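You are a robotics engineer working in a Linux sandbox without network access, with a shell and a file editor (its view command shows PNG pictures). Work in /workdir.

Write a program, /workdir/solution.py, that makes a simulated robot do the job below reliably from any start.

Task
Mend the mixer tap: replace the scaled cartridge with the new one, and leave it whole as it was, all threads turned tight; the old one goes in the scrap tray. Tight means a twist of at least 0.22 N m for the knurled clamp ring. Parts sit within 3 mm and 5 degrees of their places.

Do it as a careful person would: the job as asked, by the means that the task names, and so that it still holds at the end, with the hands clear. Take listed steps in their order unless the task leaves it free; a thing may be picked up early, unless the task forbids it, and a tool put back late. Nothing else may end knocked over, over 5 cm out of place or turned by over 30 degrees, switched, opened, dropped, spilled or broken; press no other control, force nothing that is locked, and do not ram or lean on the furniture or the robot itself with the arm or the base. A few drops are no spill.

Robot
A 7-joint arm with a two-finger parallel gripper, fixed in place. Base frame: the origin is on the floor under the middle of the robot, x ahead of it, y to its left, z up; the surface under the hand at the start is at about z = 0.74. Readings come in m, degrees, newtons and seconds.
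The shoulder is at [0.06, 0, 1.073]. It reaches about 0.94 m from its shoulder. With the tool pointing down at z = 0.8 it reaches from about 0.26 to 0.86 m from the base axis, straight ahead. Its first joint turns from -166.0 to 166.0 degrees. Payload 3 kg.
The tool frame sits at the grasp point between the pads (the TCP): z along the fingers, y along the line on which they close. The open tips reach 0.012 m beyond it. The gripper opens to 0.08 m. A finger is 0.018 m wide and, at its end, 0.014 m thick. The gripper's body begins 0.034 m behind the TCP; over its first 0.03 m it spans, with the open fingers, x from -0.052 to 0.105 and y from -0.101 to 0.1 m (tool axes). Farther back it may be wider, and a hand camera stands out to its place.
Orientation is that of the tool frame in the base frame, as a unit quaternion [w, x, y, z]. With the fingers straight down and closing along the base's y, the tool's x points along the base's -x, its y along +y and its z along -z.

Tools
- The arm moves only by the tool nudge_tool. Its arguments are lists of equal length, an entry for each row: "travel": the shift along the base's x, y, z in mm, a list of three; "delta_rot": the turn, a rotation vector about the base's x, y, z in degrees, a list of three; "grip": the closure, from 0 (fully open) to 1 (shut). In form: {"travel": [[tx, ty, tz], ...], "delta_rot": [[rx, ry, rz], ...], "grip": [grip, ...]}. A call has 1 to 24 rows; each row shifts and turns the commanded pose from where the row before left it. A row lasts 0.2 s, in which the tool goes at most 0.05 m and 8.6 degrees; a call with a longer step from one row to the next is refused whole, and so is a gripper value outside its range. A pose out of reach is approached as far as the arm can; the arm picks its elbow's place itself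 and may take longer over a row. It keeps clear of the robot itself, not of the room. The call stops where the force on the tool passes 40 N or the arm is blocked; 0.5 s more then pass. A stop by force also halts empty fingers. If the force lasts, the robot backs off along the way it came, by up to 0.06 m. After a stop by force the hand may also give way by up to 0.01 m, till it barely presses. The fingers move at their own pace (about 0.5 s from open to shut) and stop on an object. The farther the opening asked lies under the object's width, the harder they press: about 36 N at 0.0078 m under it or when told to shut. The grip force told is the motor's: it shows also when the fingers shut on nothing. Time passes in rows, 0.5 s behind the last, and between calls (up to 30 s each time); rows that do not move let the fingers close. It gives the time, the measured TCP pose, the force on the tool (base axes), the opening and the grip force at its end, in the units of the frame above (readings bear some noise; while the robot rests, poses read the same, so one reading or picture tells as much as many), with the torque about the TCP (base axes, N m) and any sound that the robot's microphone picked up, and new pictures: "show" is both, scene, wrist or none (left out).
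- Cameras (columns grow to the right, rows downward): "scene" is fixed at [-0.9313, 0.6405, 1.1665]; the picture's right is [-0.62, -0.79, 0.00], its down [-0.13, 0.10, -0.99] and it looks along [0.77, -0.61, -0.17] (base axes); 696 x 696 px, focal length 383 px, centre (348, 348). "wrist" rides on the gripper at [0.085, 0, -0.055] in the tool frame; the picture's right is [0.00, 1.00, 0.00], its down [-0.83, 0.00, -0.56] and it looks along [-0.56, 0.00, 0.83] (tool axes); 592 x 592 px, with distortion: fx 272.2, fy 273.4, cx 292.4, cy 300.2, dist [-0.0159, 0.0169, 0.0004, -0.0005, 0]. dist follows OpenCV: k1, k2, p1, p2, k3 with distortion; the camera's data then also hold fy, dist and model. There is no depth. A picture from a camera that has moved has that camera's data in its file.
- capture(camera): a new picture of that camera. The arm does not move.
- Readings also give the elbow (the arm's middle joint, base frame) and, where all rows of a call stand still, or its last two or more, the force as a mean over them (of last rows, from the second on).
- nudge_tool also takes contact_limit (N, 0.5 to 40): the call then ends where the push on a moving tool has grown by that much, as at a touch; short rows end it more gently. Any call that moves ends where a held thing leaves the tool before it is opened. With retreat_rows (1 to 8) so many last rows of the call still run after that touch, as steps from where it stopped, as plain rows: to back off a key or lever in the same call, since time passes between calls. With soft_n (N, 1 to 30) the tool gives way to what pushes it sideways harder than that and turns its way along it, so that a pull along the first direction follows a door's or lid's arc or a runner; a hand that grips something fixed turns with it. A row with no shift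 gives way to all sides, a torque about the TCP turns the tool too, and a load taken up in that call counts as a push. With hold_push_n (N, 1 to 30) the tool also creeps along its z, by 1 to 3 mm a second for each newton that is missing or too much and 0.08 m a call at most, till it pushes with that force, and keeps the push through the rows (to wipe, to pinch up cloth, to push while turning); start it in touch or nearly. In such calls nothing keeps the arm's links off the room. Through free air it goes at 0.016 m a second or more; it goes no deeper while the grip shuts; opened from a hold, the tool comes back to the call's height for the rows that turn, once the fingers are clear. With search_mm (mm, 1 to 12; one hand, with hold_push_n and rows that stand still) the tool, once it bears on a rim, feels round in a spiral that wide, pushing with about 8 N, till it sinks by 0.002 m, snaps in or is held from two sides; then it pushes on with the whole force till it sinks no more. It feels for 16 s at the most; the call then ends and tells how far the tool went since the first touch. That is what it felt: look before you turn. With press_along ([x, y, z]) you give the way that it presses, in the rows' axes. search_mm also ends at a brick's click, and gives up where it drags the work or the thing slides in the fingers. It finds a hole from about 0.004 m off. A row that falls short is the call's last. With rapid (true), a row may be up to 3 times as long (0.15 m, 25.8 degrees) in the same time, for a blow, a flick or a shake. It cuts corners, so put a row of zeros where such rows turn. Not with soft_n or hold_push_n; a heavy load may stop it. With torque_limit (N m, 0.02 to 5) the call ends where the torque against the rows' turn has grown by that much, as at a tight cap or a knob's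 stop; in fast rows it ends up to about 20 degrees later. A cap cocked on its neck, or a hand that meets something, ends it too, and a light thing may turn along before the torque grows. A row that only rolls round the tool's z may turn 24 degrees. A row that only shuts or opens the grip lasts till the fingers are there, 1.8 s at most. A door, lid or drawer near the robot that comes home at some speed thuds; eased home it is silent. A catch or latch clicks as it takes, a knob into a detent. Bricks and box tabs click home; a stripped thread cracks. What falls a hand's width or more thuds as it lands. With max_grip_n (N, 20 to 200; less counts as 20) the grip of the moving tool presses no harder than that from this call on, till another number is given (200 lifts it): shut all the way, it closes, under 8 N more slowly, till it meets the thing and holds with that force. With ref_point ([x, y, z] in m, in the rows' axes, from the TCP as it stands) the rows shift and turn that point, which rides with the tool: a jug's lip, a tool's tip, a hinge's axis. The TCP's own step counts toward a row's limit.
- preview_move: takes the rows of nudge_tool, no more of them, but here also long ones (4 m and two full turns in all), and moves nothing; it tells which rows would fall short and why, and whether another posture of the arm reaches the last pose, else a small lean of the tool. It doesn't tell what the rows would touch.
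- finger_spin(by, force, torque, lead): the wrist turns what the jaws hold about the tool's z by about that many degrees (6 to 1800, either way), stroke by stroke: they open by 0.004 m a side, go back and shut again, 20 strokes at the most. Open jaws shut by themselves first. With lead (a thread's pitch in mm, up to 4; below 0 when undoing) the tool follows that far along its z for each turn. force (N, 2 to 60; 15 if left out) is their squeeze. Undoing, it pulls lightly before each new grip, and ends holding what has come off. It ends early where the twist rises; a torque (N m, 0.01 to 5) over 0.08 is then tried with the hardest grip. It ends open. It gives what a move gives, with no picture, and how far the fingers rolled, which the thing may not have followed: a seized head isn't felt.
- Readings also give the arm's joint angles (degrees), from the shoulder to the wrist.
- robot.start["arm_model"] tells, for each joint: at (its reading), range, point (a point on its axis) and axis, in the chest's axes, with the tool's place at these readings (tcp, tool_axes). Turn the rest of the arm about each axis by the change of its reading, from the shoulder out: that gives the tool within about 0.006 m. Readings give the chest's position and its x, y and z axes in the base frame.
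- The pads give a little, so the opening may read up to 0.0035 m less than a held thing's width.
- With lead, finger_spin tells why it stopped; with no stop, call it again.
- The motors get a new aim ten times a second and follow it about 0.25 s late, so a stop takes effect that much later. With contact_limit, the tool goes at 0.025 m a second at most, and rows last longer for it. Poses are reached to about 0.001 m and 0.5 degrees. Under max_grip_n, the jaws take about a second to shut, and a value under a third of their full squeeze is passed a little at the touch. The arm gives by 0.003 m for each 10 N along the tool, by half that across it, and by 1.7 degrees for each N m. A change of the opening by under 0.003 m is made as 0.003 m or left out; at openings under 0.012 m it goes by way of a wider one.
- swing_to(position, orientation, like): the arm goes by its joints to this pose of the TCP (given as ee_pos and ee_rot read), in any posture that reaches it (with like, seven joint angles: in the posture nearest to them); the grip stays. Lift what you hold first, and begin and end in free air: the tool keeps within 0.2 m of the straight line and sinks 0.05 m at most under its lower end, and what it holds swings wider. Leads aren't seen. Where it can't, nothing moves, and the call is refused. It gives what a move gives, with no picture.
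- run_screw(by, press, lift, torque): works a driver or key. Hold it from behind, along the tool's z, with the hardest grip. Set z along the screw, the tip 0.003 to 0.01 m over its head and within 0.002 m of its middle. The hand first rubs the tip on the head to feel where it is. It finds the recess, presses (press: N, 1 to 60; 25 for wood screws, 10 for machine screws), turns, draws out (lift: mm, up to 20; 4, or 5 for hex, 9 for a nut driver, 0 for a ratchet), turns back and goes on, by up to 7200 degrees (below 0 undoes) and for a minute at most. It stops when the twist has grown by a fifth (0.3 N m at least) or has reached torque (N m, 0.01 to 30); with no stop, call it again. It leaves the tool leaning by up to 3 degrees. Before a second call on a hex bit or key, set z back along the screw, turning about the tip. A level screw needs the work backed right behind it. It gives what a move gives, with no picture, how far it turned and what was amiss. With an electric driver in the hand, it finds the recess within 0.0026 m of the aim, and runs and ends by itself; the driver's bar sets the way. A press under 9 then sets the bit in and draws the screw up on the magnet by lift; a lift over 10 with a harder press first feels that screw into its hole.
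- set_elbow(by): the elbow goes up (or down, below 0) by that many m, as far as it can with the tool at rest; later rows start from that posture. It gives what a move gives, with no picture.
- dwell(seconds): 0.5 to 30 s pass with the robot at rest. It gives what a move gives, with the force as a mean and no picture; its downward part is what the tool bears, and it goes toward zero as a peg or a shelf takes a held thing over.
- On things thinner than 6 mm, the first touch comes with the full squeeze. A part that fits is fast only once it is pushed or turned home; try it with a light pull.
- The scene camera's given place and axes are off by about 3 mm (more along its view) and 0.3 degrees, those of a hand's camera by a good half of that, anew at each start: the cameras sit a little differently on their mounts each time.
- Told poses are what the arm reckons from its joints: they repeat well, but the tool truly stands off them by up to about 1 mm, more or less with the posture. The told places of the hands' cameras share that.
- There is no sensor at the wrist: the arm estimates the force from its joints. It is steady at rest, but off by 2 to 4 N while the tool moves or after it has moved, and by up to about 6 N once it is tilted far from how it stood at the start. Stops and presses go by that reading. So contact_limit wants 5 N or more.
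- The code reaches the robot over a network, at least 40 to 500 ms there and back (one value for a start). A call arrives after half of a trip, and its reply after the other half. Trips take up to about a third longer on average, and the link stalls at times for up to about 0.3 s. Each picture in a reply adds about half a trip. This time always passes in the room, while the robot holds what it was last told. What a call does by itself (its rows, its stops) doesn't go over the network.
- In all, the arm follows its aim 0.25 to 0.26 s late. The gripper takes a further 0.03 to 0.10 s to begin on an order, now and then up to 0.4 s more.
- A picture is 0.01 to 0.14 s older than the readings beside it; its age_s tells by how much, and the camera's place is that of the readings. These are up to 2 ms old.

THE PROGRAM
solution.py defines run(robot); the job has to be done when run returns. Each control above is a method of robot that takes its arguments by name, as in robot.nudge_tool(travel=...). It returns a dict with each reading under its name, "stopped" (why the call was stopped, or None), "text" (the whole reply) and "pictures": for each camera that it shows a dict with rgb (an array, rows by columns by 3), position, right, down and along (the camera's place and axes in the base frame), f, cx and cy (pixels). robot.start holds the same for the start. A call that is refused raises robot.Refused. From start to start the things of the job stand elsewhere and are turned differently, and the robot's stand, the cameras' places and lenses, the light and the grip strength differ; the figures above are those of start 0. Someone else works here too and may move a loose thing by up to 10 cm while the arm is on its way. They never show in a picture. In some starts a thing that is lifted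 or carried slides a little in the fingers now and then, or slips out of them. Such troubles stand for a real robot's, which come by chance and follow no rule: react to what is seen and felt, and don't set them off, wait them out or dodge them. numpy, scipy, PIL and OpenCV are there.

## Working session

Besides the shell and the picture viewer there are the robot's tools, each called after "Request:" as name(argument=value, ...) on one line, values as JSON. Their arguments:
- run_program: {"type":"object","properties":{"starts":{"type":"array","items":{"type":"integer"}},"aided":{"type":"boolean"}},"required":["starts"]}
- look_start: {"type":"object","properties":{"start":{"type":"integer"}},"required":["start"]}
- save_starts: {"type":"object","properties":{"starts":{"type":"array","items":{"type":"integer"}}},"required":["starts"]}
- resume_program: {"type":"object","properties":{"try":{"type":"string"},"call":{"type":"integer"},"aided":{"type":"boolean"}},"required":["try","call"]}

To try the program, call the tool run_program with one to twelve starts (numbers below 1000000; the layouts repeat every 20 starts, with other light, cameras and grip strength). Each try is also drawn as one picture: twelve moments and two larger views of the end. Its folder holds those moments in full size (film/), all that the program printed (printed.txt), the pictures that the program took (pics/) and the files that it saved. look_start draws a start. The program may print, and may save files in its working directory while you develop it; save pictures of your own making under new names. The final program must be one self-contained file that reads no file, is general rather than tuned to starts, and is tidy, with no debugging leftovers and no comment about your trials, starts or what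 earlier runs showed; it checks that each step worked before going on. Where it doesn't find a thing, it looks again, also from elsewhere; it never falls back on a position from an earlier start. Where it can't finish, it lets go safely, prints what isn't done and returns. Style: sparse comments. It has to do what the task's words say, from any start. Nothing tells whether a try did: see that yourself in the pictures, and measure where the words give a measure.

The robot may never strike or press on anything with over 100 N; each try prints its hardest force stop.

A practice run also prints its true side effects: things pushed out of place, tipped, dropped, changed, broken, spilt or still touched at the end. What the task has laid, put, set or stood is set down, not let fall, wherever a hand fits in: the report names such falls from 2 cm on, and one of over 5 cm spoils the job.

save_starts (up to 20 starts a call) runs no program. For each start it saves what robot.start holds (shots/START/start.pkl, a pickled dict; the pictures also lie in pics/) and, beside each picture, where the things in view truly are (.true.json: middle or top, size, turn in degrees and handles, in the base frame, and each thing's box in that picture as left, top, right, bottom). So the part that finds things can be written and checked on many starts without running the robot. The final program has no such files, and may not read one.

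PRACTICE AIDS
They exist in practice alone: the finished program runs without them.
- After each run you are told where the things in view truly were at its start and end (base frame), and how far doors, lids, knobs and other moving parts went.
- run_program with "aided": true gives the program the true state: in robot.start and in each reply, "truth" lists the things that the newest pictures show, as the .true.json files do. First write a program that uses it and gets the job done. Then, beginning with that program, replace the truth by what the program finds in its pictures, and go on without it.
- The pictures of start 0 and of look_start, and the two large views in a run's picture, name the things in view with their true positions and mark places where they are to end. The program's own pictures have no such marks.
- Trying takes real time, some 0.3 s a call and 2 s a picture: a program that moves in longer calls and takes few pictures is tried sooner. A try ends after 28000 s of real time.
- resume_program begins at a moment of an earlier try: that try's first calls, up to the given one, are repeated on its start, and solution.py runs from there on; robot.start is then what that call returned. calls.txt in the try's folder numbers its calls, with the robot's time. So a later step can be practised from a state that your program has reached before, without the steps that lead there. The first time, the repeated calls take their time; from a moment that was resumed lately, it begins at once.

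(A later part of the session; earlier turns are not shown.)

```bash
cd /workdir; sed -n 480,960p dev/sol.py
```

```text
    return pose[3] + 3 * white.argmax() - 180 if white.max() > 0.25 else None


def spot_part(view, part, centre, half):
    """The pose of a part that stands on the bench or in a tray near the centre, or None."""
    if part is NEW:
        plan = Plan(view, centre, half, TABLE + 0.045, MM)
        blue = np.clip(plan.colour[..., 2], 0.1, 0.3) * 5 * plan.seen
        score = plan.mean(blue, circle(10, 0)) - plan.mean(blue, circle(32, 0))
    else:
        z, *radii = {LEVER: (23, 20), SHROUD: (18, 22.5, 9.7), RING: (18, 20.2, 12.7), OLD: (50, 11.7)}[part]
        plan = Plan(view, centre, half, TABLE + z * MM, MM)
        score = plan.echo(np.vstack([circle(r, 0, 90) for r in radii]))
    slack, found = (3, 3, 3, 5 * part.keyed, 0, 0), []
    for pose in plan.peaks(lambda yaw: score, 5):
        if part.shape is CARTRIDGE:
            pose = best_fit(view, part.shape, around(pose, 4, 4), slack)[0]
        yaw = key_yaw(view, part, pose) if part.keyed else 0.0
        seeds = around(upright(pose, pose[2], yaw or 0.0), z=4, yaw=5 * part.keyed)
        pose, support = best_fit(view, part.shape, seeds, slack)
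        if support > 0.4 and pose[2] > TABLE - 0.008 and looks_like(view, part, pose):
            found.append((support, pose))
    return max(found, key=lambda entry: entry[0])[1] if found else None


def refit(view, part, pose):
    """The pose of a part that is still about where it was, or None."""
    seeds = around(pose, 3, 3, 4, 5 * part.keyed)
    pose, support = best_fit(view, part.shape, seeds, (3, 3, 3, 4 * part.keyed, 0, 0))
    return pose if support > 0.45 else None


def clutter(view, pose, wire):
    """The share of the wire's points on the bench that show an edge or a colour other than the bench's."""
    points = place(pose, wire[:, 0] * MM)
    uv = view.project(points[view.shows(points)])
    if not len(uv):
        return 0.0
    tint = np.linalg.norm(sample(view.colour, uv)[:, 1:] - view.backdrop[1:], axis=-1)
    return float(np.mean((sample(view.edginess, uv) > 0.07) | (tint > 0.17)))


def spot_changes(views, earlier, tap):
    """The places on the bench, the plate or the spout that show the most new edges."""
    grid = np.mgrid[-0.28:0.17:0.005, -0.45:0.45:0.005, 0.015:0.1:0.02].reshape(3, -1).T
    x, y, z = grid.T
    places = place(tap, grid[(z < 0.02) | (abs(y) < 0.02) & (abs(x + 0.065) < 0.045) & (z > 0.07)])
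    maps, found = [], []
    for view, before in zip(views, earlier):
        fresh = np.clip(25 * (view.edginess - 1.3 * cv2.dilate(before.edginess, np.ones((5, 5)))) - 0.5, 0, 1)
        maps.append((np.sqrt(cv2.GaussianBlur(fresh * view.open, (0, 0), 9)), view.project(places)))
    for _ in range(4):
        best = sum(sample(fresh, uv) for fresh, uv in maps).argmax()
        found.append(places[best])
        for fresh, uv in maps:
            cv2.circle(fresh, tuple(uv[best].astype(int).tolist()), 32, 0.0, -1)
    return found


def rough_poses(views, body, centre, span):
    """The likeliest poses of a body near the centre, over all directions of its axis."""
    places = centre + np.mgrid[-span:span:0.002, -span:span:0.002, -0.024:0.025:0.002].reshape(3, -1).T
    places = places[places[:, 2] > TABLE + 0.005]
    plans = [Plan(view, centre, span + 0.055, centre[2], 1.2 * MM) for view in views]
    cells = [(plan.flatten(places) - plan.points[0, 0])[:, :2] / plan.step for plan in plans]
    ranked, count = [], 300
    for k in np.arange(count) + 0.5:
        lean = math.degrees(math.acos(1 - 2 * k / count)) * turn(137.508 * k).apply(X)
        pose = compose(np.r_[centre, 0, lean[:2]], offset(z=-body.length / 2 * MM))
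        wires = [plan.flatten(place(pose, body.core.edges(pose, view))) - centre for plan, view in zip(plans, views)]
        score = sum(sample(plan.echo(wire / MM), uv) for plan, wire, uv in zip(plans, wires, cells))
        ranked.append((score.max(), pose + offset(*(places[score.argmax()] - centre))))
    poses = []
    for _, pose in sorted(ranked, key=lambda entry: -entry[0]):
        if all(axis_of(pose) @ axis_of(other) < 0.95 for other in poses):
            poses.append(pose)
            if len(poses) == 8:
                return poses


def spot_fallen(views, part, centre):
    """The pose of a part that lies near the centre in any attitude, and the share of its edges that were met."""
    body, results = part.body, [(None, 0.0)]
    poses = rough_poses(views, body, centre, 0.08 if part is LEVER else 0.034)
    for seed in poses + [compose(pose, offset(z=body.length * MM, roll=179)) for pose in poses[:3]]:
        pose, support = fit(views, body.core, seed, (3, 3, 3, 0, 6, 6), (4, 3, 3, 2, 2))
        if part is LEVER:
            yaw = 2 * sum(handle_met(view, pose, 2) for view in views).argmax()
            pose, support = fit(views, part.shape, compose(pose, offset(yaw=yaw)), (3, 3, 3, 5, 6, 6))
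        inside = circle(16, 10)
        blueness = np.median([np.median(view.colour_at(pose, inside)[:, 2]) for view in views])
        if body.blueness[0] < blueness < body.blueness[1] and part.shape.points(pose)[:, 2].min() > TABLE - 0.007:
            # Seen from below, the ring nearly passes for an upright one.
            results.append((pose, support - 0.04 * (part is RING) * axis_of(pose)[2]))
    return max(results, key=lambda result: result[1])


# ---------------------------------------------------------------- room for the hand

# The palm, the camera's bracket and the wrist: x0, x1, half y, z0.
HAND_BLOCKS = [(-0.034, 0.034, 0.103, 0.035), (-0.108, 0.053, 0.025, 0.041), (-0.062, 0.062, 0.062, 0.1)]


def clearance(hand, points, opening=OPENING, inner=-1.0):
    """How near the points come to the hand on its way in along the fingers; inner is the half width
    that is left free between them."""
    x, y, z = local(hand, points).T
    blocks = [[np.maximum(x0 - x, x - x1), abs(y) - half, z0 - z] for x0, x1, half, z0 in HAND_BLOCKS]
    outer = opening / 2 + 0.015 + 0.65 * np.clip(z - 0.005, 0, 0.03)
    fingers = [abs(x) - 0.0095, np.maximum(abs(y) - outer, inner - abs(y)), -0.0125 - z]
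    gaps = np.array([*blocks, fingers])
    forearm = np.linalg.norm(points - place(hand, 0.21 * Z) - 0.06 * Z, axis=1).min() - 0.125
    return min((np.linalg.norm(np.maximum(gaps, 0), axis=1) + np.minimum(gaps.max(1), 0)).min(), forearm)


def hand_corners(opening):
    corners = [(0.052, 0.025, 0.044), (-0.098, 0.02, 0.048), (-0.105, 0.02, 0.06), (0.028, 0.101, 0.04),
               (-0.028, 0.101, 0.04), (0.009, opening / 2 + 0.014, -0.0125), (-0.009, opening / 2 + 0.014, -0.0125)]
    return np.vstack([corners, corners * np.array([1, -1, 1])])


def ground_clearance(hand, opening):
    return place(hand, hand_corners(opening))[:, 2].min() - TABLE


def room_for(hand, points, opening):
    """The clearance of a hand that comes straight down, or down and then in along its fingers."""
    way_in = [compose(hand, offset(z=0.04)) + offset(z=rise) for rise in (0.02, 0.05, 0.09)]
    return min(clearance(step, points, opening) for step in [hand, hand + offset(z=0.02), *way_in])


def opening_for(width):
    return min(width + 0.012, OPENING)


def grasps(body, pose):
    """Poses of the hand across or along a body's axis, each with the width that it closes on."""
    holds = [(offset(z=z * MM, yaw=yaw), width) for z, width in body.holds for yaw in range(0, 360, 15)]
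    holds += [(offset(z=body.length / 2 * MM, roll=roll), body.length) for roll in (-90, 90)]
    for (hold, width), pitch in itertools.product(holds, range(-178, 180, 5)):
        hand = compose(pose, compose(hold, offset(pitch=pitch)))
        if lean_of(hand) < 62:
            for back in (0, 0.005):
                yield compose(hand, offset(z=back)), width * MM


LEANS = [offset(roll=roll, pitch=pitch) for roll in range(-50, 51, 5) for pitch in range(-50, 67, 2)
         if math.hypot(roll, pitch) < 67]
UPS = np.array([local(lean, Z) for lean in LEANS])


def best_release(part, held, width):
    """The hand, over a spot at the origin, that leaves a held part upright or else on its side; and its cost."""
    tilt = np.degrees(np.arccos(np.clip(UPS @ axis_of(held), -1, 1)))
    foot = (UPS @ part.shape.points(held).T).min(1)
    fall = np.maximum(foot - (UPS @ hand_corners(opening_for(width)).T).min(1) + 0.0015, 0)
    rights_itself = tilt < math.degrees(math.atan2(part.body.holds[0][1], part.body.length)) - 12
    cost = np.where(rights_itself, tilt, 100 + 2 * abs(tilt - 90)) + 2500 * fall + 10 * (1 - UPS[:, 2])
    best = cost.argmin()
    hand = LEANS[best] + offset(z=fall[best] - foot[best])
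    x, y, _ = attitude(compose(hand, held)).apply(X)
    return compose(offset(yaw=-math.degrees(math.atan2(y, x))), hand), cost[best]


# ---------------------------------------------------------------- the arm

class Arm:
    def __init__(self, robot):
        self.robot, self.grip, self.mount = robot, 0.0, np.zeros(6)
        self.snapped = False
        self.note(robot.start)

    def note(self, reply):
        w, x, y, z = reply['ee_rot']
        position = np.array(reply['ee_pos'], float)
        forearm, bend, self.roll = reply['joint angles'][4:]
        self.reply, self.width = reply, reply['grip_width']
        near_yaw = bearing(position) - self.roll - forearm * math.cos(math.radians(bend))
        self.pose = pose_of(position, Rot.from_quat([x, y, z, w]) * FLIP, near_yaw)
        self.snapped |= 'snap' in str(reply.get('heard'))

    def rows(self, travel, turns, **options):
        """Runs the rows; False if they were stopped."""
        for i in range(0, len(travel), 24):
            shifts = (np.array(travel[i:i + 24]) / MM).tolist()
            self.note(self.robot.nudge_tool(travel=shifts, delta_rot=np.array(turns[i:i + 24]).tolist(),
                                            grip=[self.grip] * len(shifts), **options))
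            if 'left the tool' in str(self.reply['stopped']):
                raise Lost
            if self.reply['stopped']:
                return False
        return True

    def still(self, count=1, **options):
        return self.rows(np.zeros((count, 3)), np.zeros((count, 3)), **options)

    def look(self):
        self.still(show='wrist')
        return View(self.reply['pictures']['wrist'], self.pose, self.width, self.mount)

    def set_grip(self, grip):
        self.grip = grip
        self.still()

    def steps(self, poses):
        turns = [(attitude(b) * attitude(a).inv()).as_rotvec(degrees=True) for a, b in zip(poses, poses[1:])]
        return np.diff(np.array(poses)[:, :3], axis=0), np.array(turns)

    @staticmethod
    def between(start, goal, step):
        change = goal - start
        count = math.ceil(max(np.linalg.norm(change[:3]) / step, np.linalg.norm(change[3:]) / 7, 1))
        return np.linspace(start, goal, count + 1)

    def go(self, goal, step=0.035, **options):
        return self.rows(*self.steps(self.between(self.pose, self.unwound(goal), step)), **options)

    def lift(self, by, step=0.02):
        count = math.ceil(abs(by) / step)
        return self.rows([Z * by / count] * count, np.zeros((count, 3)))

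    def route(self, goal):
        """Up, across and down; a leaning hand needs more headroom."""
        height = CARRY + 0.0015 * max(lean_of(self.pose) - 25, lean_of(goal) - 25, 0)
        up, over = (pose + offset(z=max(height - pose[2], 0)) for pose in (self.pose, self.unwound(goal)))
        return [*self.between(up, over, 0.035), self.unwound(goal)]

    def follow(self, way):
        """Goes straight up to the first pose, along the way, and straight down to the last."""
        if way[0][2] - self.pose[2] > 0.005:
            self.lift(way[0][2] - self.pose[2])
        across = [*self.between(self.pose, way[1], 0.045), *way[2:-1]]
        if not (self.rows(*self.steps(across)) and (way[-2][2] == way[-1][2] or self.go(way[-1]))):
            raise Failure('something is in the way of the hand')

    def cross(self, goal):
        self.follow(self.route(goal))

    def rise(self):
        by = self.route(self.pose)[0][2] - self.pose[2]
        if by > 0.005:
            self.lift(by)

    def straighten(self):
        """Takes a contorted arm back to its usual posture, high over the bench."""
        _, _, upper_arm, _, forearm, _, _ = self.reply['joint angles']
        if max(abs(upper_arm), abs(forearm)) > 75:
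            goal = lookout(bearing(self.pose))
            self.lift(goal[2] - self.pose[2], 0.035)
            self.go(goal)
            x, y, z, w = (attitude(goal) * FLIP).as_quat()
            with suppress(self.robot.Refused):
                self.note(self.robot.swing_to(position=goal[:3].tolist(), orientation=[w, x, y, z],
                                              like=[goal[3], 0, 0, 115, 0, 65, 0]))

    def twist(self, by, lead=0.0, step=12, **options):
        count = max(math.ceil(abs(by) / step), 1)
        return self.rows([Z * by * lead / count] * count, [Z * by / count] * count, **options)

    def press(self, force, count, **options):
        self.still(count, hold_push_n=force, press_along=[0, 0, -1], **options)

    def reaches(self, way):
        travel, turns = self.steps([self.pose, *way[:-3:len(way) // 8 + 1], *way[-3:]])
        reply = self.robot.preview_move(travel=(travel / MM).tolist(), delta_rot=turns.tolist(),
                                        grip=[self.grip] * len(travel))
        return 'would fall short' not in reply

    @staticmethod
    def unwound(pose):
        """The same pose, with its yaw counted so that the wrist is nearest the middle of its range."""
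        middle = bearing(pose) - (ROLL_LOW + ROLL_HIGH) / 2
        return pose + offset(yaw=middle + wrap(pose[3] - middle) - pose[3])


# ---------------------------------------------------------------- the job

class Job:
    def __init__(self, robot):
        self.arm = Arm(robot)
        self.tap = self.tray = self.leaflet = self.first_views = None
        self.fitted, self.loose = [OLD, RING, SHROUD, LEVER], {}
        self.part = self.held = self.span = None

    # ------------------------------------------------------------ looking

    def find_tap(self):
        arm, first = self.arm, bearing(self.arm.pose)
        for swing in (None, 0, 45, 0, -45, -90, -45, 0, 45, 90):
            if swing is not None:
                arm.cross(lookout(np.clip(first + swing, -150, 150)))
            guess = spot_tap(arm.look(), WHOLE_TAP, 0.5)
            if guess is not None and 0.4 < apart(guess, SHOULDER) < 0.85:
                arm.cross(compose(upright(guess, TABLE, bearing(guess)), offset(-0.16, z=0.37)))
                self.tap = spot_tap(arm.look(), WHOLE_TAP, 0.6)
                if self.tap is not None:
                    return
        raise Failure('the tap was not found')

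    def calibrate(self):
        """Finds the tap's axis and the camera's true place together, from views all round."""
        views = []
        for roll, height in ((70, 0.21), (-15, 0.26), (-100, 0.21), (-180, 0.23), (-25, 0.19)):
            self.arm.cross(upright(self.tap, TABLE + height, bearing(self.tap) - roll))
            views.append(self.arm.look())
        self.tap, support = fit(views, WHOLE_TAP, self.tap, (3, 3, 1, 2, 0, 0), (8, 6, 4, 3, 2, 2),
                                np.array([2 * MM] * 3 + [0.25] * 3))
        if support < 0.5:
            raise Failure('the tap could not be measured')
        self.arm.mount = views[0].mount

    def look_from(self, x, y, height=0.31):
        self.arm.cross(compose(self.tap, offset(x, y, height)))
        return self.look()

    def look(self):
        """Takes a picture; a held part is measured in it and then left out of it."""
        view = self.arm.look()
        if self.part is not None:
            self.measure_held(view)
            view.cover(self.part.shape.points(compose(view.hand, self.held)))
        return view

    def search(self, name, spot, side):
        for x, y in ((-0.16, 0.15), (-0.2, -0.15), (-0.27, 0.1), (-0.1, 0.3), (-0.12, -0.2), (-0.04, 0)):
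            pose = spot(self.look_from(x, y * side))
            if pose is not None:
                return pose
        raise Failure(f'the {name} was not found')

    def find_tray(self):
        self.tray = self.search('scrap tray', lambda view: spot_tray(view, self.tap, 0.5), -1)

    def check_tray(self):
        self.arm.rise()
        self.tray = spot_tray(self.look(), self.tray, 0.25)
        if self.tray is None:
            self.find_tray()

    def find_spare(self):
        self.loose[NEW] = self.search(NEW.name, lambda view: spot_part(view, NEW, view.eye, 0.33), 1)

    def overview(self):
        return [self.look_from(-0.11, y) for y in (0.15, -0.15)]

    def survey(self, part, centre):
        """Looks at a place from four sides for the part, in any attitude."""
        self.arm.straighten()
        views = []
        for roll in (90, 0, -90, -180):
            hand = compose(upright(centre, max(CARRY + 0.01, centre[2] + 0.1), bearing(centre) - roll), offset(-0.06))
            self.arm.cross(self.easiest(hand + offset(z=rise) for rise in (0, 0.05, 0.1)))
            views.append(self.arm.look())
            for solid in (COLUMN, SPOUT):
                points = solid.points(self.tap)
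                views[-1].cover(points[points[:, 2] > centre[2] + 0.02])
        return spot_fallen(views, part, centre)

    def find_fallen(self, part):
        def places():
            if part in self.loose:
                yield middle_of(part, self.loose[part])
            views = self.overview()
            known = [(other.shape, pose) for other, pose in self.loose.items() if other is not part]
            for view, (shape, pose) in itertools.product(views, [(CROWN, self.tap), *known]):
                view.cover(shape.points(pose), 24)
            changes = spot_changes(views, self.first_views, self.tap)
            yield from [changes[0], place(self.tap, 0.125 * Z), *changes[1:]]

        best, least = None, 0.41
        for centre in places():
            pose, support = self.survey(part, centre)
            # On its side, the shroud mirrors the bench and shows fewer edges.
            if support > 0.53 or support > 0.39 and part is SHROUD and abs(lean_of(pose) - 90) < 8:
                return pose
            if support > least:
                best, least = pose, support
        if best is None:
            raise Failure(f'the {part.name} was not found')
        return best

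    def locate(self, part):
        """Looks straight down on a loose part, and gives that view."""
        self.arm.straighten()
        for attempt in range(5):
            last = self.loose[part]
            ahead = offset(0.075 - 0.015 * attempt)
            hands = [compose(upright(last, CARRY + 0.02, self.tap[3] + yaw), ahead) for yaw in range(0, 360, 30)]
            self.arm.cross(self.easiest(hands))
            view = self.look()
            pose = spot_part(view, part, last, 0.14)
            if pose is None:
                self.retrieve(part)
            else:
                self.loose[part] = pose
                if apart(pose, last) < 0.015:
                    return view
        raise Failure(f'the {part.name} could not be located')

    def measure_tap(self, view):
        for reach in (3, 9):
            seeds = around(self.tap, reach, reach, 0, reach)
            pose, support = best_fit(view, STAND, seeds, (reach, reach, 0, 2, 0, 0), (reach + 1, 3, 2, 2))
            if support > 0.55:
                self.tap = pose
                return
        raise Failure('the tap is not where it was')

    def measure_held(self, view):
        part = self.part
        if abs(self.arm.width - self.span) > 0.006:
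            raise Lost
        near = around(view.hand, 3, 0, 3, 6 * part.keyed)
        far = [hand for slid in around(view.hand, 7, 0, 7, 14 * part.keyed, 12) for hand in around(slid, 3, 0, 3, 0, 4)]
        for hands, least in ((near, 0.62), (near + far, 0.4)):
            seeds = [compose(hand, self.held) for hand in hands]
            pose, support = best_fit(view, part.shape, seeds, (2, 2, 2, 4 * part.keyed, 1, 1))
            if support > least:
                self.held = compose(inverse(view.hand), pose)
                return

    def seat(self, part):
        return compose(self.tap, offset(z=part.seat))

    def on_tap(self, part):
        """How far the part on the tap is off its seat, or None if it is not there."""
        view = self.look()
        self.measure_tap(view)
        seeds = [self.seat(part) + offset(z=rise * MM) for rise in (0, 2, 4, 7, 11)]
        pose, support = best_fit(view, part.shape.above(part.sunk), seeds, (0.5, 0.5, 2, 3 * part.keyed, 0.4, 0.4))
        if support > 0.45 and looks_like(view, part, pose):
            return compose(inverse(self.seat(part)), pose)
        return None

    def inspect(self, part):
        self.arm.straighten()
        self.arm.cross(self.seat(part) + offset(z=part.grip + 0.045))
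        return self.on_tap(part)

    # ------------------------------------------------------------ choosing places

    def obstacles(self, without=None):
        things = [(PLATE, self.tap), (SPOUT, self.tap), (COLUMN, self.tap), (TRAY, self.tray), (LEAFLET, self.leaflet)]
        parts = {**self.loose, **{part: self.seat(part) for part in self.fitted}}
        things += [(part.shape, pose) for part, pose in parts.items() if part is not without]
        return np.vstack([shape.points(pose) for shape, pose in things if pose is not None])

    def awkwardness(self, hand):
        """The cost of a pose near the arm's limits or turned far round."""
        roll, reach = bearing(hand) - Arm.unwound(hand)[3], apart(place(hand, 0.21 * Z), SHOULDER)
        cramped = min(0.44, apart(hand, SHOULDER)) - reach
        return (max(ROLL_LOW - roll, roll - ROLL_HIGH, 0) / 4 + 200 * max(reach - 0.76, cramped, 0)
                + abs(wrap(hand[3] - self.tap[3])) / 400)

    def strain(self, hand, obstacles):
        """The cost of a pose of the open hand, crowding included."""
        return 400 * max(0.025 - clearance(hand, obstacles), 0) + self.awkwardness(hand)

    def easiest(self, hands):
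        return min(hands, key=partial(self.strain, obstacles=self.obstacles()))

    def free_spots(self, view, part, hands, yaws):
        """Places on the bench, each after the cost of putting the part there with these hands over it."""
        footprint = np.vstack([FOOTPRINT, *[HANDLE * [1.1, k, 0] for k in (0.7, 1.4, 2.1, 2.8) if part is LEVER]])
        points = self.obstacles(part)
        for x, y, yaw in itertools.product((-0.21, -0.19, -0.16), np.arange(-0.25, 0.26, 0.025), yaws):
            spot = compose(self.tap, offset(x, y, yaw=yaw))
            crowding = sum(max(0.13 - apart(spot, at), 0) for other, at in self.loose.items() if other is not part)
            strain = sum(self.strain(compose(spot, hand), points) for hand in hands)
            yield 30 * clutter(view, spot, footprint) + strain + 40 * crowding + 4 * abs(apart(spot, self.tap) - 0.23), spot

    def free_spot(self, part):
        spots = self.free_spots(self.look_from(-0.17, 0), part, [offset(z=part.grip)], (0, -60, 60))
        return min(spots, key=lambda entry: entry[0])[1]

    def way_to(self, goal):
        """The poses by which the held part gets to the goal, no higher than the things on the way ask for."""
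        goal, points = Arm.unwound(goal), self.obstacles(self.part)
        way = Arm.between(self.arm.pose, goal, 0.02)
        for hand in way:
            own = self.part.shape.points(compose(hand, self.held))
```

```bash
cd /workdir; sed -n 960,1460p dev/sol.py; cat dev/ed.py dev/build.sh dev/build3.sh dev/rec.sh dev/brief.sh
```

```text
            own = self.part.shape.points(compose(hand, self.held))
            below = points[cKDTree(own[:, :2]).query(points[:, :2])[0] < 0.025]
            hand[2] += max(below[:, 2].max(initial=TABLE + 0.012) + 0.02 - own[:, 2].min(), 0)
            while min(clearance(hand, points, self.span), ground_clearance(hand, self.span)) < 0.018:
                hand[2] += 0.005
        heights = np.minimum(np.maximum.accumulate(way[:, 2]), np.maximum.accumulate(way[::-1, 2])[::-1])
        rows = np.arange(len(way))
        way[:, 2] = (heights - 0.025 * abs(rows - rows[:, None])).max(1)
        return [*way, goal]

    def reachable(self, options, way, tried=()):
        """Of options (cost, hand, ...), the cheapest that the arm can reach by way(hand) and that is unlike
        the tried hands, or None."""
        tried = list(tried)
        for option in sorted(options, key=lambda entry: entry[0]):
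            hand = option[1]
            if len(tried) < 60 and not any(apart(hand, other) < 0.04 and alike(hand, other, 12) for other in tried):
                if self.arm.reaches(way(hand)):
                    return option[1:]
                tried.append(hand)
        return None

    def way_in(self, hand):
        return [*self.arm.route(compose(hand, offset(z=0.04))), Arm.unwound(hand)]

    def grasp_fallen(self, part, pose, tried):
        """The grasp that has room and lets the part be turned farthest upright, and the width it closes on."""
        crowned = apart(pose, self.tap) < 0.035 and pose[2] > TABLE + 0.08
        points, own, options = self.obstacles(part), part.shape.points(pose), []
        for hand, width in grasps(part.body, pose):
            opening = opening_for(width)
            if ground_clearance(hand, opening) < 0.0015 or clearance(hand, own, opening, width / 2 + 0.004) < 0.001:
                continue
            room = room_for(hand, points, opening)
            if room > 0.001:
                held = compose(inverse(hand), pose)
                cost = (best_release(part, held, width)[1] + 25000 * max(0.005 - room, 0) + 500 * max(0.02 - room, 0)
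                        + 10 * self.awkwardness(hand) - 300 * middle_of(part, held)[2]
                        + lean_of(hand) * (1 if crowned else 0.1))
                options.append((cost, hand, width))
        return self.reachable(options, self.way_in, tried)

    def push_for(self, part, pose, tried):
        """Where the shut fingers start a push that brings a hemmed-in part into the open, and their travel."""
        points, own, options = self.obstacles(part), part.shape.points(pose), []
        middle, foot = middle_of(part, pose), own[:, 2].min()
        walls = points[points[:, 2] > foot + 0.004]
        for way in turn(np.arange(0, 360, 20)[:, None]).apply(X):
            crowding = sum(max(0.09 - np.linalg.norm(walls - middle - far * way, axis=1).min(), 0) for far in (0.02, 0.05))
            for yaw, pitch, height in itertools.product(range(0, 360, 30), (-30, 0, 30, 55), (0.02, 0.032)):
                hand = compose(upright(middle, foot + height, yaw), offset(pitch=pitch))
                starts = (hand - offset(*(back * way)) for back in (0.032, 0.04, 0.05, 0.065))
                start = next((start for start in starts if clearance(start, own, 0) > 0.003), None)
                if start is not None and own[:, 2].max() > hand[2] - 0.007:
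                    room = min(room_for(step, points, 0) for step in (start, hand, start + offset(*(0.055 * way))))
                    if room > 0.002:
                        cost = 1000 * crowding + 1000 * max(0.01 - room, 0) + 10 * self.awkwardness(hand) + 400 * height
                        options.append((cost + abs(pitch) / 10, start, 0.055 * way))
        return self.reachable(options, self.way_in, tried)

    def grasp_for(self, view, part):
        pose, points = self.loose[part], self.obstacles(part)

        def cost(hand):
            tips = clutter(view, upright(hand, pose[2], hand[3]), FINGERTIPS) * (part.shape is not CARTRIDGE)
            return self.strain(hand, points) + 10 * tips + part.keyed * abs(wrap(hand[3] - pose[3])) / 100

        yaws = range(-40, 41, 10) if part.keyed else range(0, 360, 10)
        return min((compose(pose, offset(z=part.grip, yaw=yaw)) for yaw in yaws), key=cost)

    def over_tray(self):
        """The pose that stands the old cartridge in the tray, leaning no more than the reach asks for."""
        spot = compose(upright(self.tray, TABLE + 0.004, bearing(self.tray)), offset(-0.022))
        for pitch in (0, 10, 15, 20, 25, 35):
            hand = compose(compose(spot, offset(pitch=-pitch)), offset(z=OLD.grip))
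            beyond = hand + np.r_[turn(hand[3]).apply(0.015 * X), 0, 0, 0]
            if self.arm.reaches(self.arm.route(beyond)):
                return hand
        raise Failure('the scrap tray is out of reach')

    def scrapped(self):
        self.check_tray()
        x, y, z = local(self.tray, middle_of(OLD, self.loose[OLD]))
        return abs(x) < 0.055 and abs(y) < 0.065 and z < 0.042

    # ------------------------------------------------------------ handling

    def shut_on(self, width):
        self.arm.set_grip(1.0)
        self.span = width
        if abs(self.arm.width - width) > 0.004:
            raise Lost

    def carry(self, part, held):
        self.part, self.held = part, held
        self.arm.lift(np.clip(CARRY - self.arm.pose[2], 0.005, 0.035))
        self.look()

    def let_go(self, grip=0.0):
        self.part = None
        self.arm.set_grip(grip)

    def sits_well(self):
        slip = place(self.held, self.part.grip * Z)
        return lean_of(self.held) < 6 and abs(slip[0]) < 0.007 and abs(slip[2]) < 0.007

    def hand_for(self, pose):
        return compose(pose, inverse(self.held))

    def pick(self, part):
        arm = self.arm
        for _ in range(6):
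            hand = self.grasp_for(self.locate(part), part)
            arm.cross(hand + offset(z=0.045))
            pose = refit(self.look(), part, self.loose[part])
            if pose is None:
                continue
            pose[2] = max(pose[2], self.tap[2])
            if not part.keyed:
                pose[3] = hand[3]
            self.loose[part] = pose
            hand = upright(pose, pose[2] + part.grip, hand[3])
            arm.go(hand + offset(z=0.035))
            arm.go(hand, 0.005, contact_limit=12)
            seen = refit(self.look(), part, pose)
            if arm.pose[2] - hand[2] < 0.003 and seen is not None and apart(seen, hand) < 0.004:
                self.shut_on(part.width)
                held = compose(inverse(arm.pose), seen)
                return self.carry(part, held * [1, 0, 1, 1, 1, 1])
        raise Failure(f'the {part.name} could not be picked up')

    def set_down(self, hand, floor):
        """Lowers the hand till the held part stands on the floor, and leaves it there."""
        def lowered(gap):
            lowest = self.part.shape.points(compose(hand, self.held))[:, 2].min()
            return hand + offset(z=floor + gap - lowest)

        self.arm.follow(self.way_to(lowered(0.035)))
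        self.look()
        self.arm.go(lowered(0.002), 0.005, contact_limit=12)
        self.arm.press(4, 8)
        left = compose(self.arm.pose, self.held)
        self.let_go(0.4 if self.part.shape is CARTRIDGE else 0.0)
        self.arm.lift(0.05)
        self.arm.grip = 0.0
        return left

    def park(self, spot):
        part = self.part
        self.loose[part] = left = self.set_down(self.hand_for(spot), spot[2])
        pose = spot_part(self.look(), part, left, 0.06)
        if pose is None:
            self.locate(part)
        else:
            self.loose[part] = pose

    def measure_fallen(self):
        view = self.arm.look()
        if abs(self.arm.width - self.span) > 0.006:
            raise Lost
        seeds = [compose(hand, self.held) for hand in around(view.hand, 4, 0, 4, 0, 10)]
        seen, support = best_fit(view, self.part.body.core, seeds, (2, 2, 2, 0, 3, 3), (6, 4, 3, 2))
        if support > 0.45:
            self.held = compose(inverse(view.hand), seen)

    def take_fallen(self, part, hand, width):
        arm, near = self.arm, compose(hand, offset(z=0.04))
        arm.cross(near)
        arm.go(hand, 0.004, contact_limit=10)
        if np.linalg.norm(arm.pose[:3] - hand[:3]) > 0.004:
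            raise Lost
        self.shut_on(width)
        self.part, self.held = part, compose(inverse(arm.pose), self.loose[part])
        arm.go(near, 0.006)
        self.measure_fallen()

    def lay_down(self, bench):
        """Lowers the held part to a free spot near by, turned towards upright."""
        arm, part, points = self.arm, self.part, self.obstacles(self.part)
        release = best_release(part, self.held, self.span)[0]
        lying = lean_of(compose(release, self.held)) > 60
        next_hand = release * [1, 1, 1, 1, -1, -1] if lying else offset(z=part.grip)
        options = []
        for cost, spot in self.free_spots(bench, part, [release, next_hand], range(0, 360, 20)):
            hand = Arm.unwound(compose(spot, release))
            if room_for(hand, points, opening_for(self.span)) > 0.012:
                options.append((cost + 10 * apart(hand, arm.pose) + abs(hand[3] - arm.pose[3]) / 150, hand))
        choice = self.reachable(options, self.way_to)
        if choice is None:
            raise Failure(f'there is no place to put the {part.name}')
        target = compose(choice[0], self.held)
        arm.follow(self.way_to(choice[0] + offset(z=0.02)))
        self.measure_fallen()
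        hand = self.hand_for(target)
        hand[2] += max(0.0015 - ground_clearance(hand, self.span), 0)
        arm.go(hand + offset(z=0.014), 0.005)
        arm.go(hand + offset(z=-0.002), 0.002, contact_limit=6)

    def back_off(self):
        self.arm.go(compose(self.arm.pose, offset(z=0.04)), 0.005)
        self.arm.rise()
        self.arm.grip = 0.0

    def turn_over(self, part, tried):
        """Moves a fallen part one step nearer to standing; False if no grasp has room."""
        arm, bench = self.arm, self.look_from(-0.17, 0)
        choice = self.grasp_fallen(part, self.loose[part], tried)
        if choice is None:
            return False
        hand, width = choice
        tried.append(hand)
        arm.grip = ajar = 1 - opening_for(width) / OPENING
        with suppress(Lost):
            self.take_fallen(part, hand, width)
            self.lay_down(bench)
            self.loose[part] = compose(arm.pose, self.held)
            tried.clear()
        self.let_go(ajar)
        self.back_off()
        return True

    def push_free(self, part, tried):
        """Pushes a fallen part gently towards open bench; False if the hand cannot get behind it."""
        arm, choice = self.arm, self.push_for(part, self.loose[part], tried)
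        if choice is None:
            return False
        start, travel = choice
        tried[:] = [start]
        arm.set_grip(1.0)
        arm.cross(compose(start, offset(z=0.04)))
        if arm.go(start, 0.004, contact_limit=8):
            arm.go(start + offset(*travel), 0.004, contact_limit=8)
            arm.go(arm.pose - offset(*(0.004 * unit(travel))))
            self.loose[part] = self.loose[part] + offset(*(0.8 * travel))
        self.back_off()
        return True

    def retrieve(self, part):
        """Finds a part that has fallen and stands it where it can be picked up; False if it can stay."""
        tried = []
        for _ in range(20):
            self.loose[part] = pose = self.find_fallen(part)
            if part is OLD and self.scrapped():
                return False
            standing, points = upright(pose, pose[2], pose[3]), self.obstacles(part)
            yaws = range(-40, 41, 10) if part is LEVER else range(0, 360, 10)
            strain = min(self.strain(compose(standing, offset(z=part.grip, yaw=yaw)), points) for yaw in yaws)
            if lean_of(pose) < 6 and pose[2] < TABLE + 0.007 and strain < 3:
                self.loose[part] = standing
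                return True
            if not (len(tried) < 3 and self.turn_over(part, tried) or self.push_free(part, tried)):
                break
        raise Failure(f'the {part.name} could not be stood up again')

    def scrap(self):
        """Stands the held old cartridge in the scrap tray."""
        for _ in range(4):
            hand, last = self.over_tray(), self.tray
            self.arm.cross(hand + offset(z=CARRY - hand[2]))
            self.check_tray()
            if apart(self.tray, last) < 0.01:
                break
        self.loose[OLD] = self.set_down(hand, TABLE + 0.004)

    # ------------------------------------------------------------ work on the tap

    def grasp_on_tap(self, part, off):
        hand = self.seat(part) + offset(z=off[2] + part.grip)
        self.arm.go(hand, 0.005, contact_limit=15) or self.arm.go(hand, 0.005, contact_limit=20)
        if self.arm.pose[2] - hand[2] > 0.004:
            raise Lost
        self.shut_on(part.width)

    def regrip_ring(self, roll):
        """Takes a fresh, centred hold on the ring at that roll of the wrist; gives its height over its seat."""
        arm = self.arm
        self.let_go(0.25)
        arm.twist(arm.roll - roll, step=22)
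        off = self.on_tap(RING)
        if off is None:
            raise Lost
        arm.go(upright(self.tap, self.seat(RING)[2] + off[2] + RING.grip, arm.pose[3]), 0.005)
        self.shut_on(RING.width)
        return off[2]

    def comes_off(self):
        arm, before = self.arm, self.arm.pose[2]
        arm.lift(0.005, 0.002)
        free = arm.pose[2] - before > 0.0035
        if not free:
            arm.lift(-0.005)
        return free

    def unscrew(self):
        arm = self.arm
        for stroke in range(9):
            rise = self.regrip_ring(ROLL_HIGH)
            if stroke == 0 and rise > 0.003 and self.comes_off():
                return
            arm.twist(arm.roll - ROLL_LOW, THREAD_LEAD, torque_limit=0.35 if rise > 0.003 else 2)
            if rise > 0.002 and self.comes_off():
                return
        raise Failure('the clamp ring does not come off')

    def is_tight(self):
        """Turns on slowly and feels the twist: the pads slip on a tight ring."""
        twists = []
        for _ in range(8):
            self.arm.twist(-5)
            twists.append(self.arm.reply['torque'][2])
        return np.mean(sorted(twists)[-3:]) > 0.38 and np.mean(twists) > 0.2

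    def screw_down(self):
        arm = self.arm
        for _ in range(12):
            rise = self.regrip_ring(ROLL_LOW)
            stroke = arm.roll - (ROLL_HIGH - 40)
            if rise > 0.0038:
                arm.twist(stroke, hold_push_n=5)
            elif (not arm.twist(stroke, THREAD_LEAD, torque_limit=0.3) or rise < 0.0005) and rise < 0.0018:
                if self.is_tight():
                    arm.twist(2)
                    return True
        return False

    def take_off(self, part, off):
        if part is RING:
            self.arm.go(self.seat(part) + offset(z=off[2] + part.grip), 0.005, contact_limit=15)
            self.unscrew()
        else:
            self.grasp_on_tap(part, off)
        self.arm.lift(0.02, 0.005)
        self.carry(part, offset(z=-part.grip))

    def align(self, strict):
        """Brings the held part just over its place; False if strict and it has slid too far in the fingers."""
        arm, part = self.arm, self.part
        goal = self.hand_for(self.tap + offset(z=part.poised))
        arm.follow(self.way_to(goal + offset(z=max(CARRY - goal[2], 0.01))))
        for gap in (0.012, 0, 0, 0, 0, None):
            self.measure_tap(self.look())
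            if strict and not self.sits_well():
                return False
            goal = self.hand_for(self.tap + offset(z=part.poised))
            miss = compose(arm.pose, self.held) - self.tap - offset(z=part.poised)
            if gap is None or math.hypot(*miss[:2]) < 0.35 * MM and abs(miss[2]) < 2 * MM and abs(wrap(miss[3])) < 1:
                return True
            # Coming from above each time keeps the joints' friction the same.
            arm.go(goal + offset(z=0.008 + gap), 0.01)
            arm.lift(-0.008, 0.004)

    def insert(self, strict):
        """Lets the held part sink into its place under a light push; False if it does not."""
        arm, part = self.arm, self.part

        def sunk():
            return compose(arm.pose, self.held)[2] - self.seat(part)[2] < (0.0062 if part is RING else 0.005)

        for _ in range(3):
            if not self.align(strict):
                return False
            arm.press(7, 24 if part is NEW else 14, soft_n=5)
            if not sunk():
                arm.press(10, 4, search_mm=3)
            if sunk():
                self.part = None
                return True
        return False

    def push_home(self, part, force):
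        self.arm.press(force, 16, soft_n=5)
        self.arm.press(2, 10, soft_n=3)

    def is_home(self, part):
        self.let_go()
        self.arm.lift(0.035)
        self.arm.go(self.seat(part) + offset(z=part.grip + 0.045))
        off = self.on_tap(part)
        return off is not None and off[2] < 0.001 and abs(off[3]) < 4

    # ------------------------------------------------------------ steps

    def prepare(self):
        self.find_tap()
        self.calibrate()
        self.find_tray()
        self.find_spare()
        self.first_views = self.overview()
        self.leaflet = spot_leaflet(self.first_views, self.tap)

    def remove(self, part):
        self.fitted.remove(part)
        for _ in range(7):
            try:
                spot = None if part is OLD else self.free_spot(part)
                off = self.inspect(part)
                if off is not None:
                    self.take_off(part, off)
                elif self.retrieve(part) and part is OLD:
                    self.pick(part)
                else:
                    return
                if part is not OLD:
                    return self.park(spot)
                self.scrap()
                if self.scrapped():
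                    return
            except Lost:
                self.let_go()
        raise Failure(f'the {part.name} could not be removed')

    def install(self, part):
        off = None
        for attempt in range(7):
            try:
                self.arm.snapped = False
                if off is None:
                    self.pick(part)
                    if not self.insert(strict=attempt < 3):
                        self.park(self.loose[part])
                        continue
                elif part is RING:
                    self.arm.go(self.seat(part) + offset(z=off[2] + part.grip), 0.005, contact_limit=15)
                else:
                    self.grasp_on_tap(part, off)
                self.loose.pop(part, None)
                if part is RING:
                    fast = self.screw_down()
                else:
                    self.push_home(part, part.push if off is None else min(part.push + 4, 30))
                    fast = self.arm.snapped or part is NEW or off is not None
                if self.is_home(part) and fast:
                    self.fitted.append(part)
                    return
            except Lost:
                self.let_go()
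            off = self.inspect(part)
            if off is None:
                self.retrieve(part)
        raise Failure(f'the {part.name} could not be fitted')

    def withdraw(self):
        """Puts down what is held, if it can, and takes the hand clear."""
        if self.part is not None:
            with suppress(Failure, Lost):
                self.set_down(self.free_spot(self.part), TABLE)
        self.let_go()
        self.arm.lift(max(TABLE + 0.3 - self.arm.pose[2], 0.01))


def run(robot):
    job = Job(robot)
    steps = [('find the tap, the scrap tray and the new cartridge', job.prepare)]
    steps += [(f'remove the {part.name}', partial(job.remove, part)) for part in (LEVER, SHROUD, RING, OLD)]
    steps += [(f'fit the {part.name}', partial(job.install, part)) for part in (NEW, RING, SHROUD, LEVER)]
    try:
        while steps:
            steps[0][1]()
            steps.pop(0)
        print('The tap is mended.')
    except (Failure, robot.Refused) as trouble:
        print(f'Stopped: {trouble}. Not done: {"; ".join(name for name, _ in steps)}.')
    try:
        job.withdraw()
    except (Lost, robot.Refused) as trouble:
        print(f'The hand could not be taken clear: {trouble}')
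s=open('/workdir/dev/sol.py').read()
def rep(a,b,n=1):
    global s
    assert s.count(a)==n,(s.count(a),a); s=s.replace(a,b)
def between(a,b,new):
    global s
    i=s.index(a); j=s.index(b,i); s=s[:i]+new+s[j:]
def done(): open('/workdir/dev/sol.py','w').write(s)
cd /workdir; cat dev/sol.py dev/hook.py > solution.py; python3 -c "import solution"
cd /workdir; cat dev/sol.py dev/hook.py dev/x3.py | sed "s/^_P, _SALT = .*/_P, _SALT = $1, $2/" > solution.py; python3 -c "import solution"
for r in "$@"; do echo "== $r"; grep -h "!\|raised\|is_tight\|is_home.*False\|-> None sup\|Stopped\|mended\|END\|Trace\|Error\|search_mm\|insert  -> False\|DROP\|straightened\|push_for\|survey\|comes_off\|fallen\|lay_down\|shut_on.* J " /workdir/runs/$r/printed.txt | grep -v "None pop\|spot_tap\|None \(snap\|click\)" | cut -c1-230; done
for r in "$@"; do echo "== $r"; grep -h "!\|raised\|is_tight\|is_home.*False\|-> None sup\|Stopped\|mended\|END\|Trace\|Error\|search_mm\|insert  -> False" /workdir/runs/$r/printed.txt | grep -v "None pop\|spot_tap" | cut -c1-170; done
```

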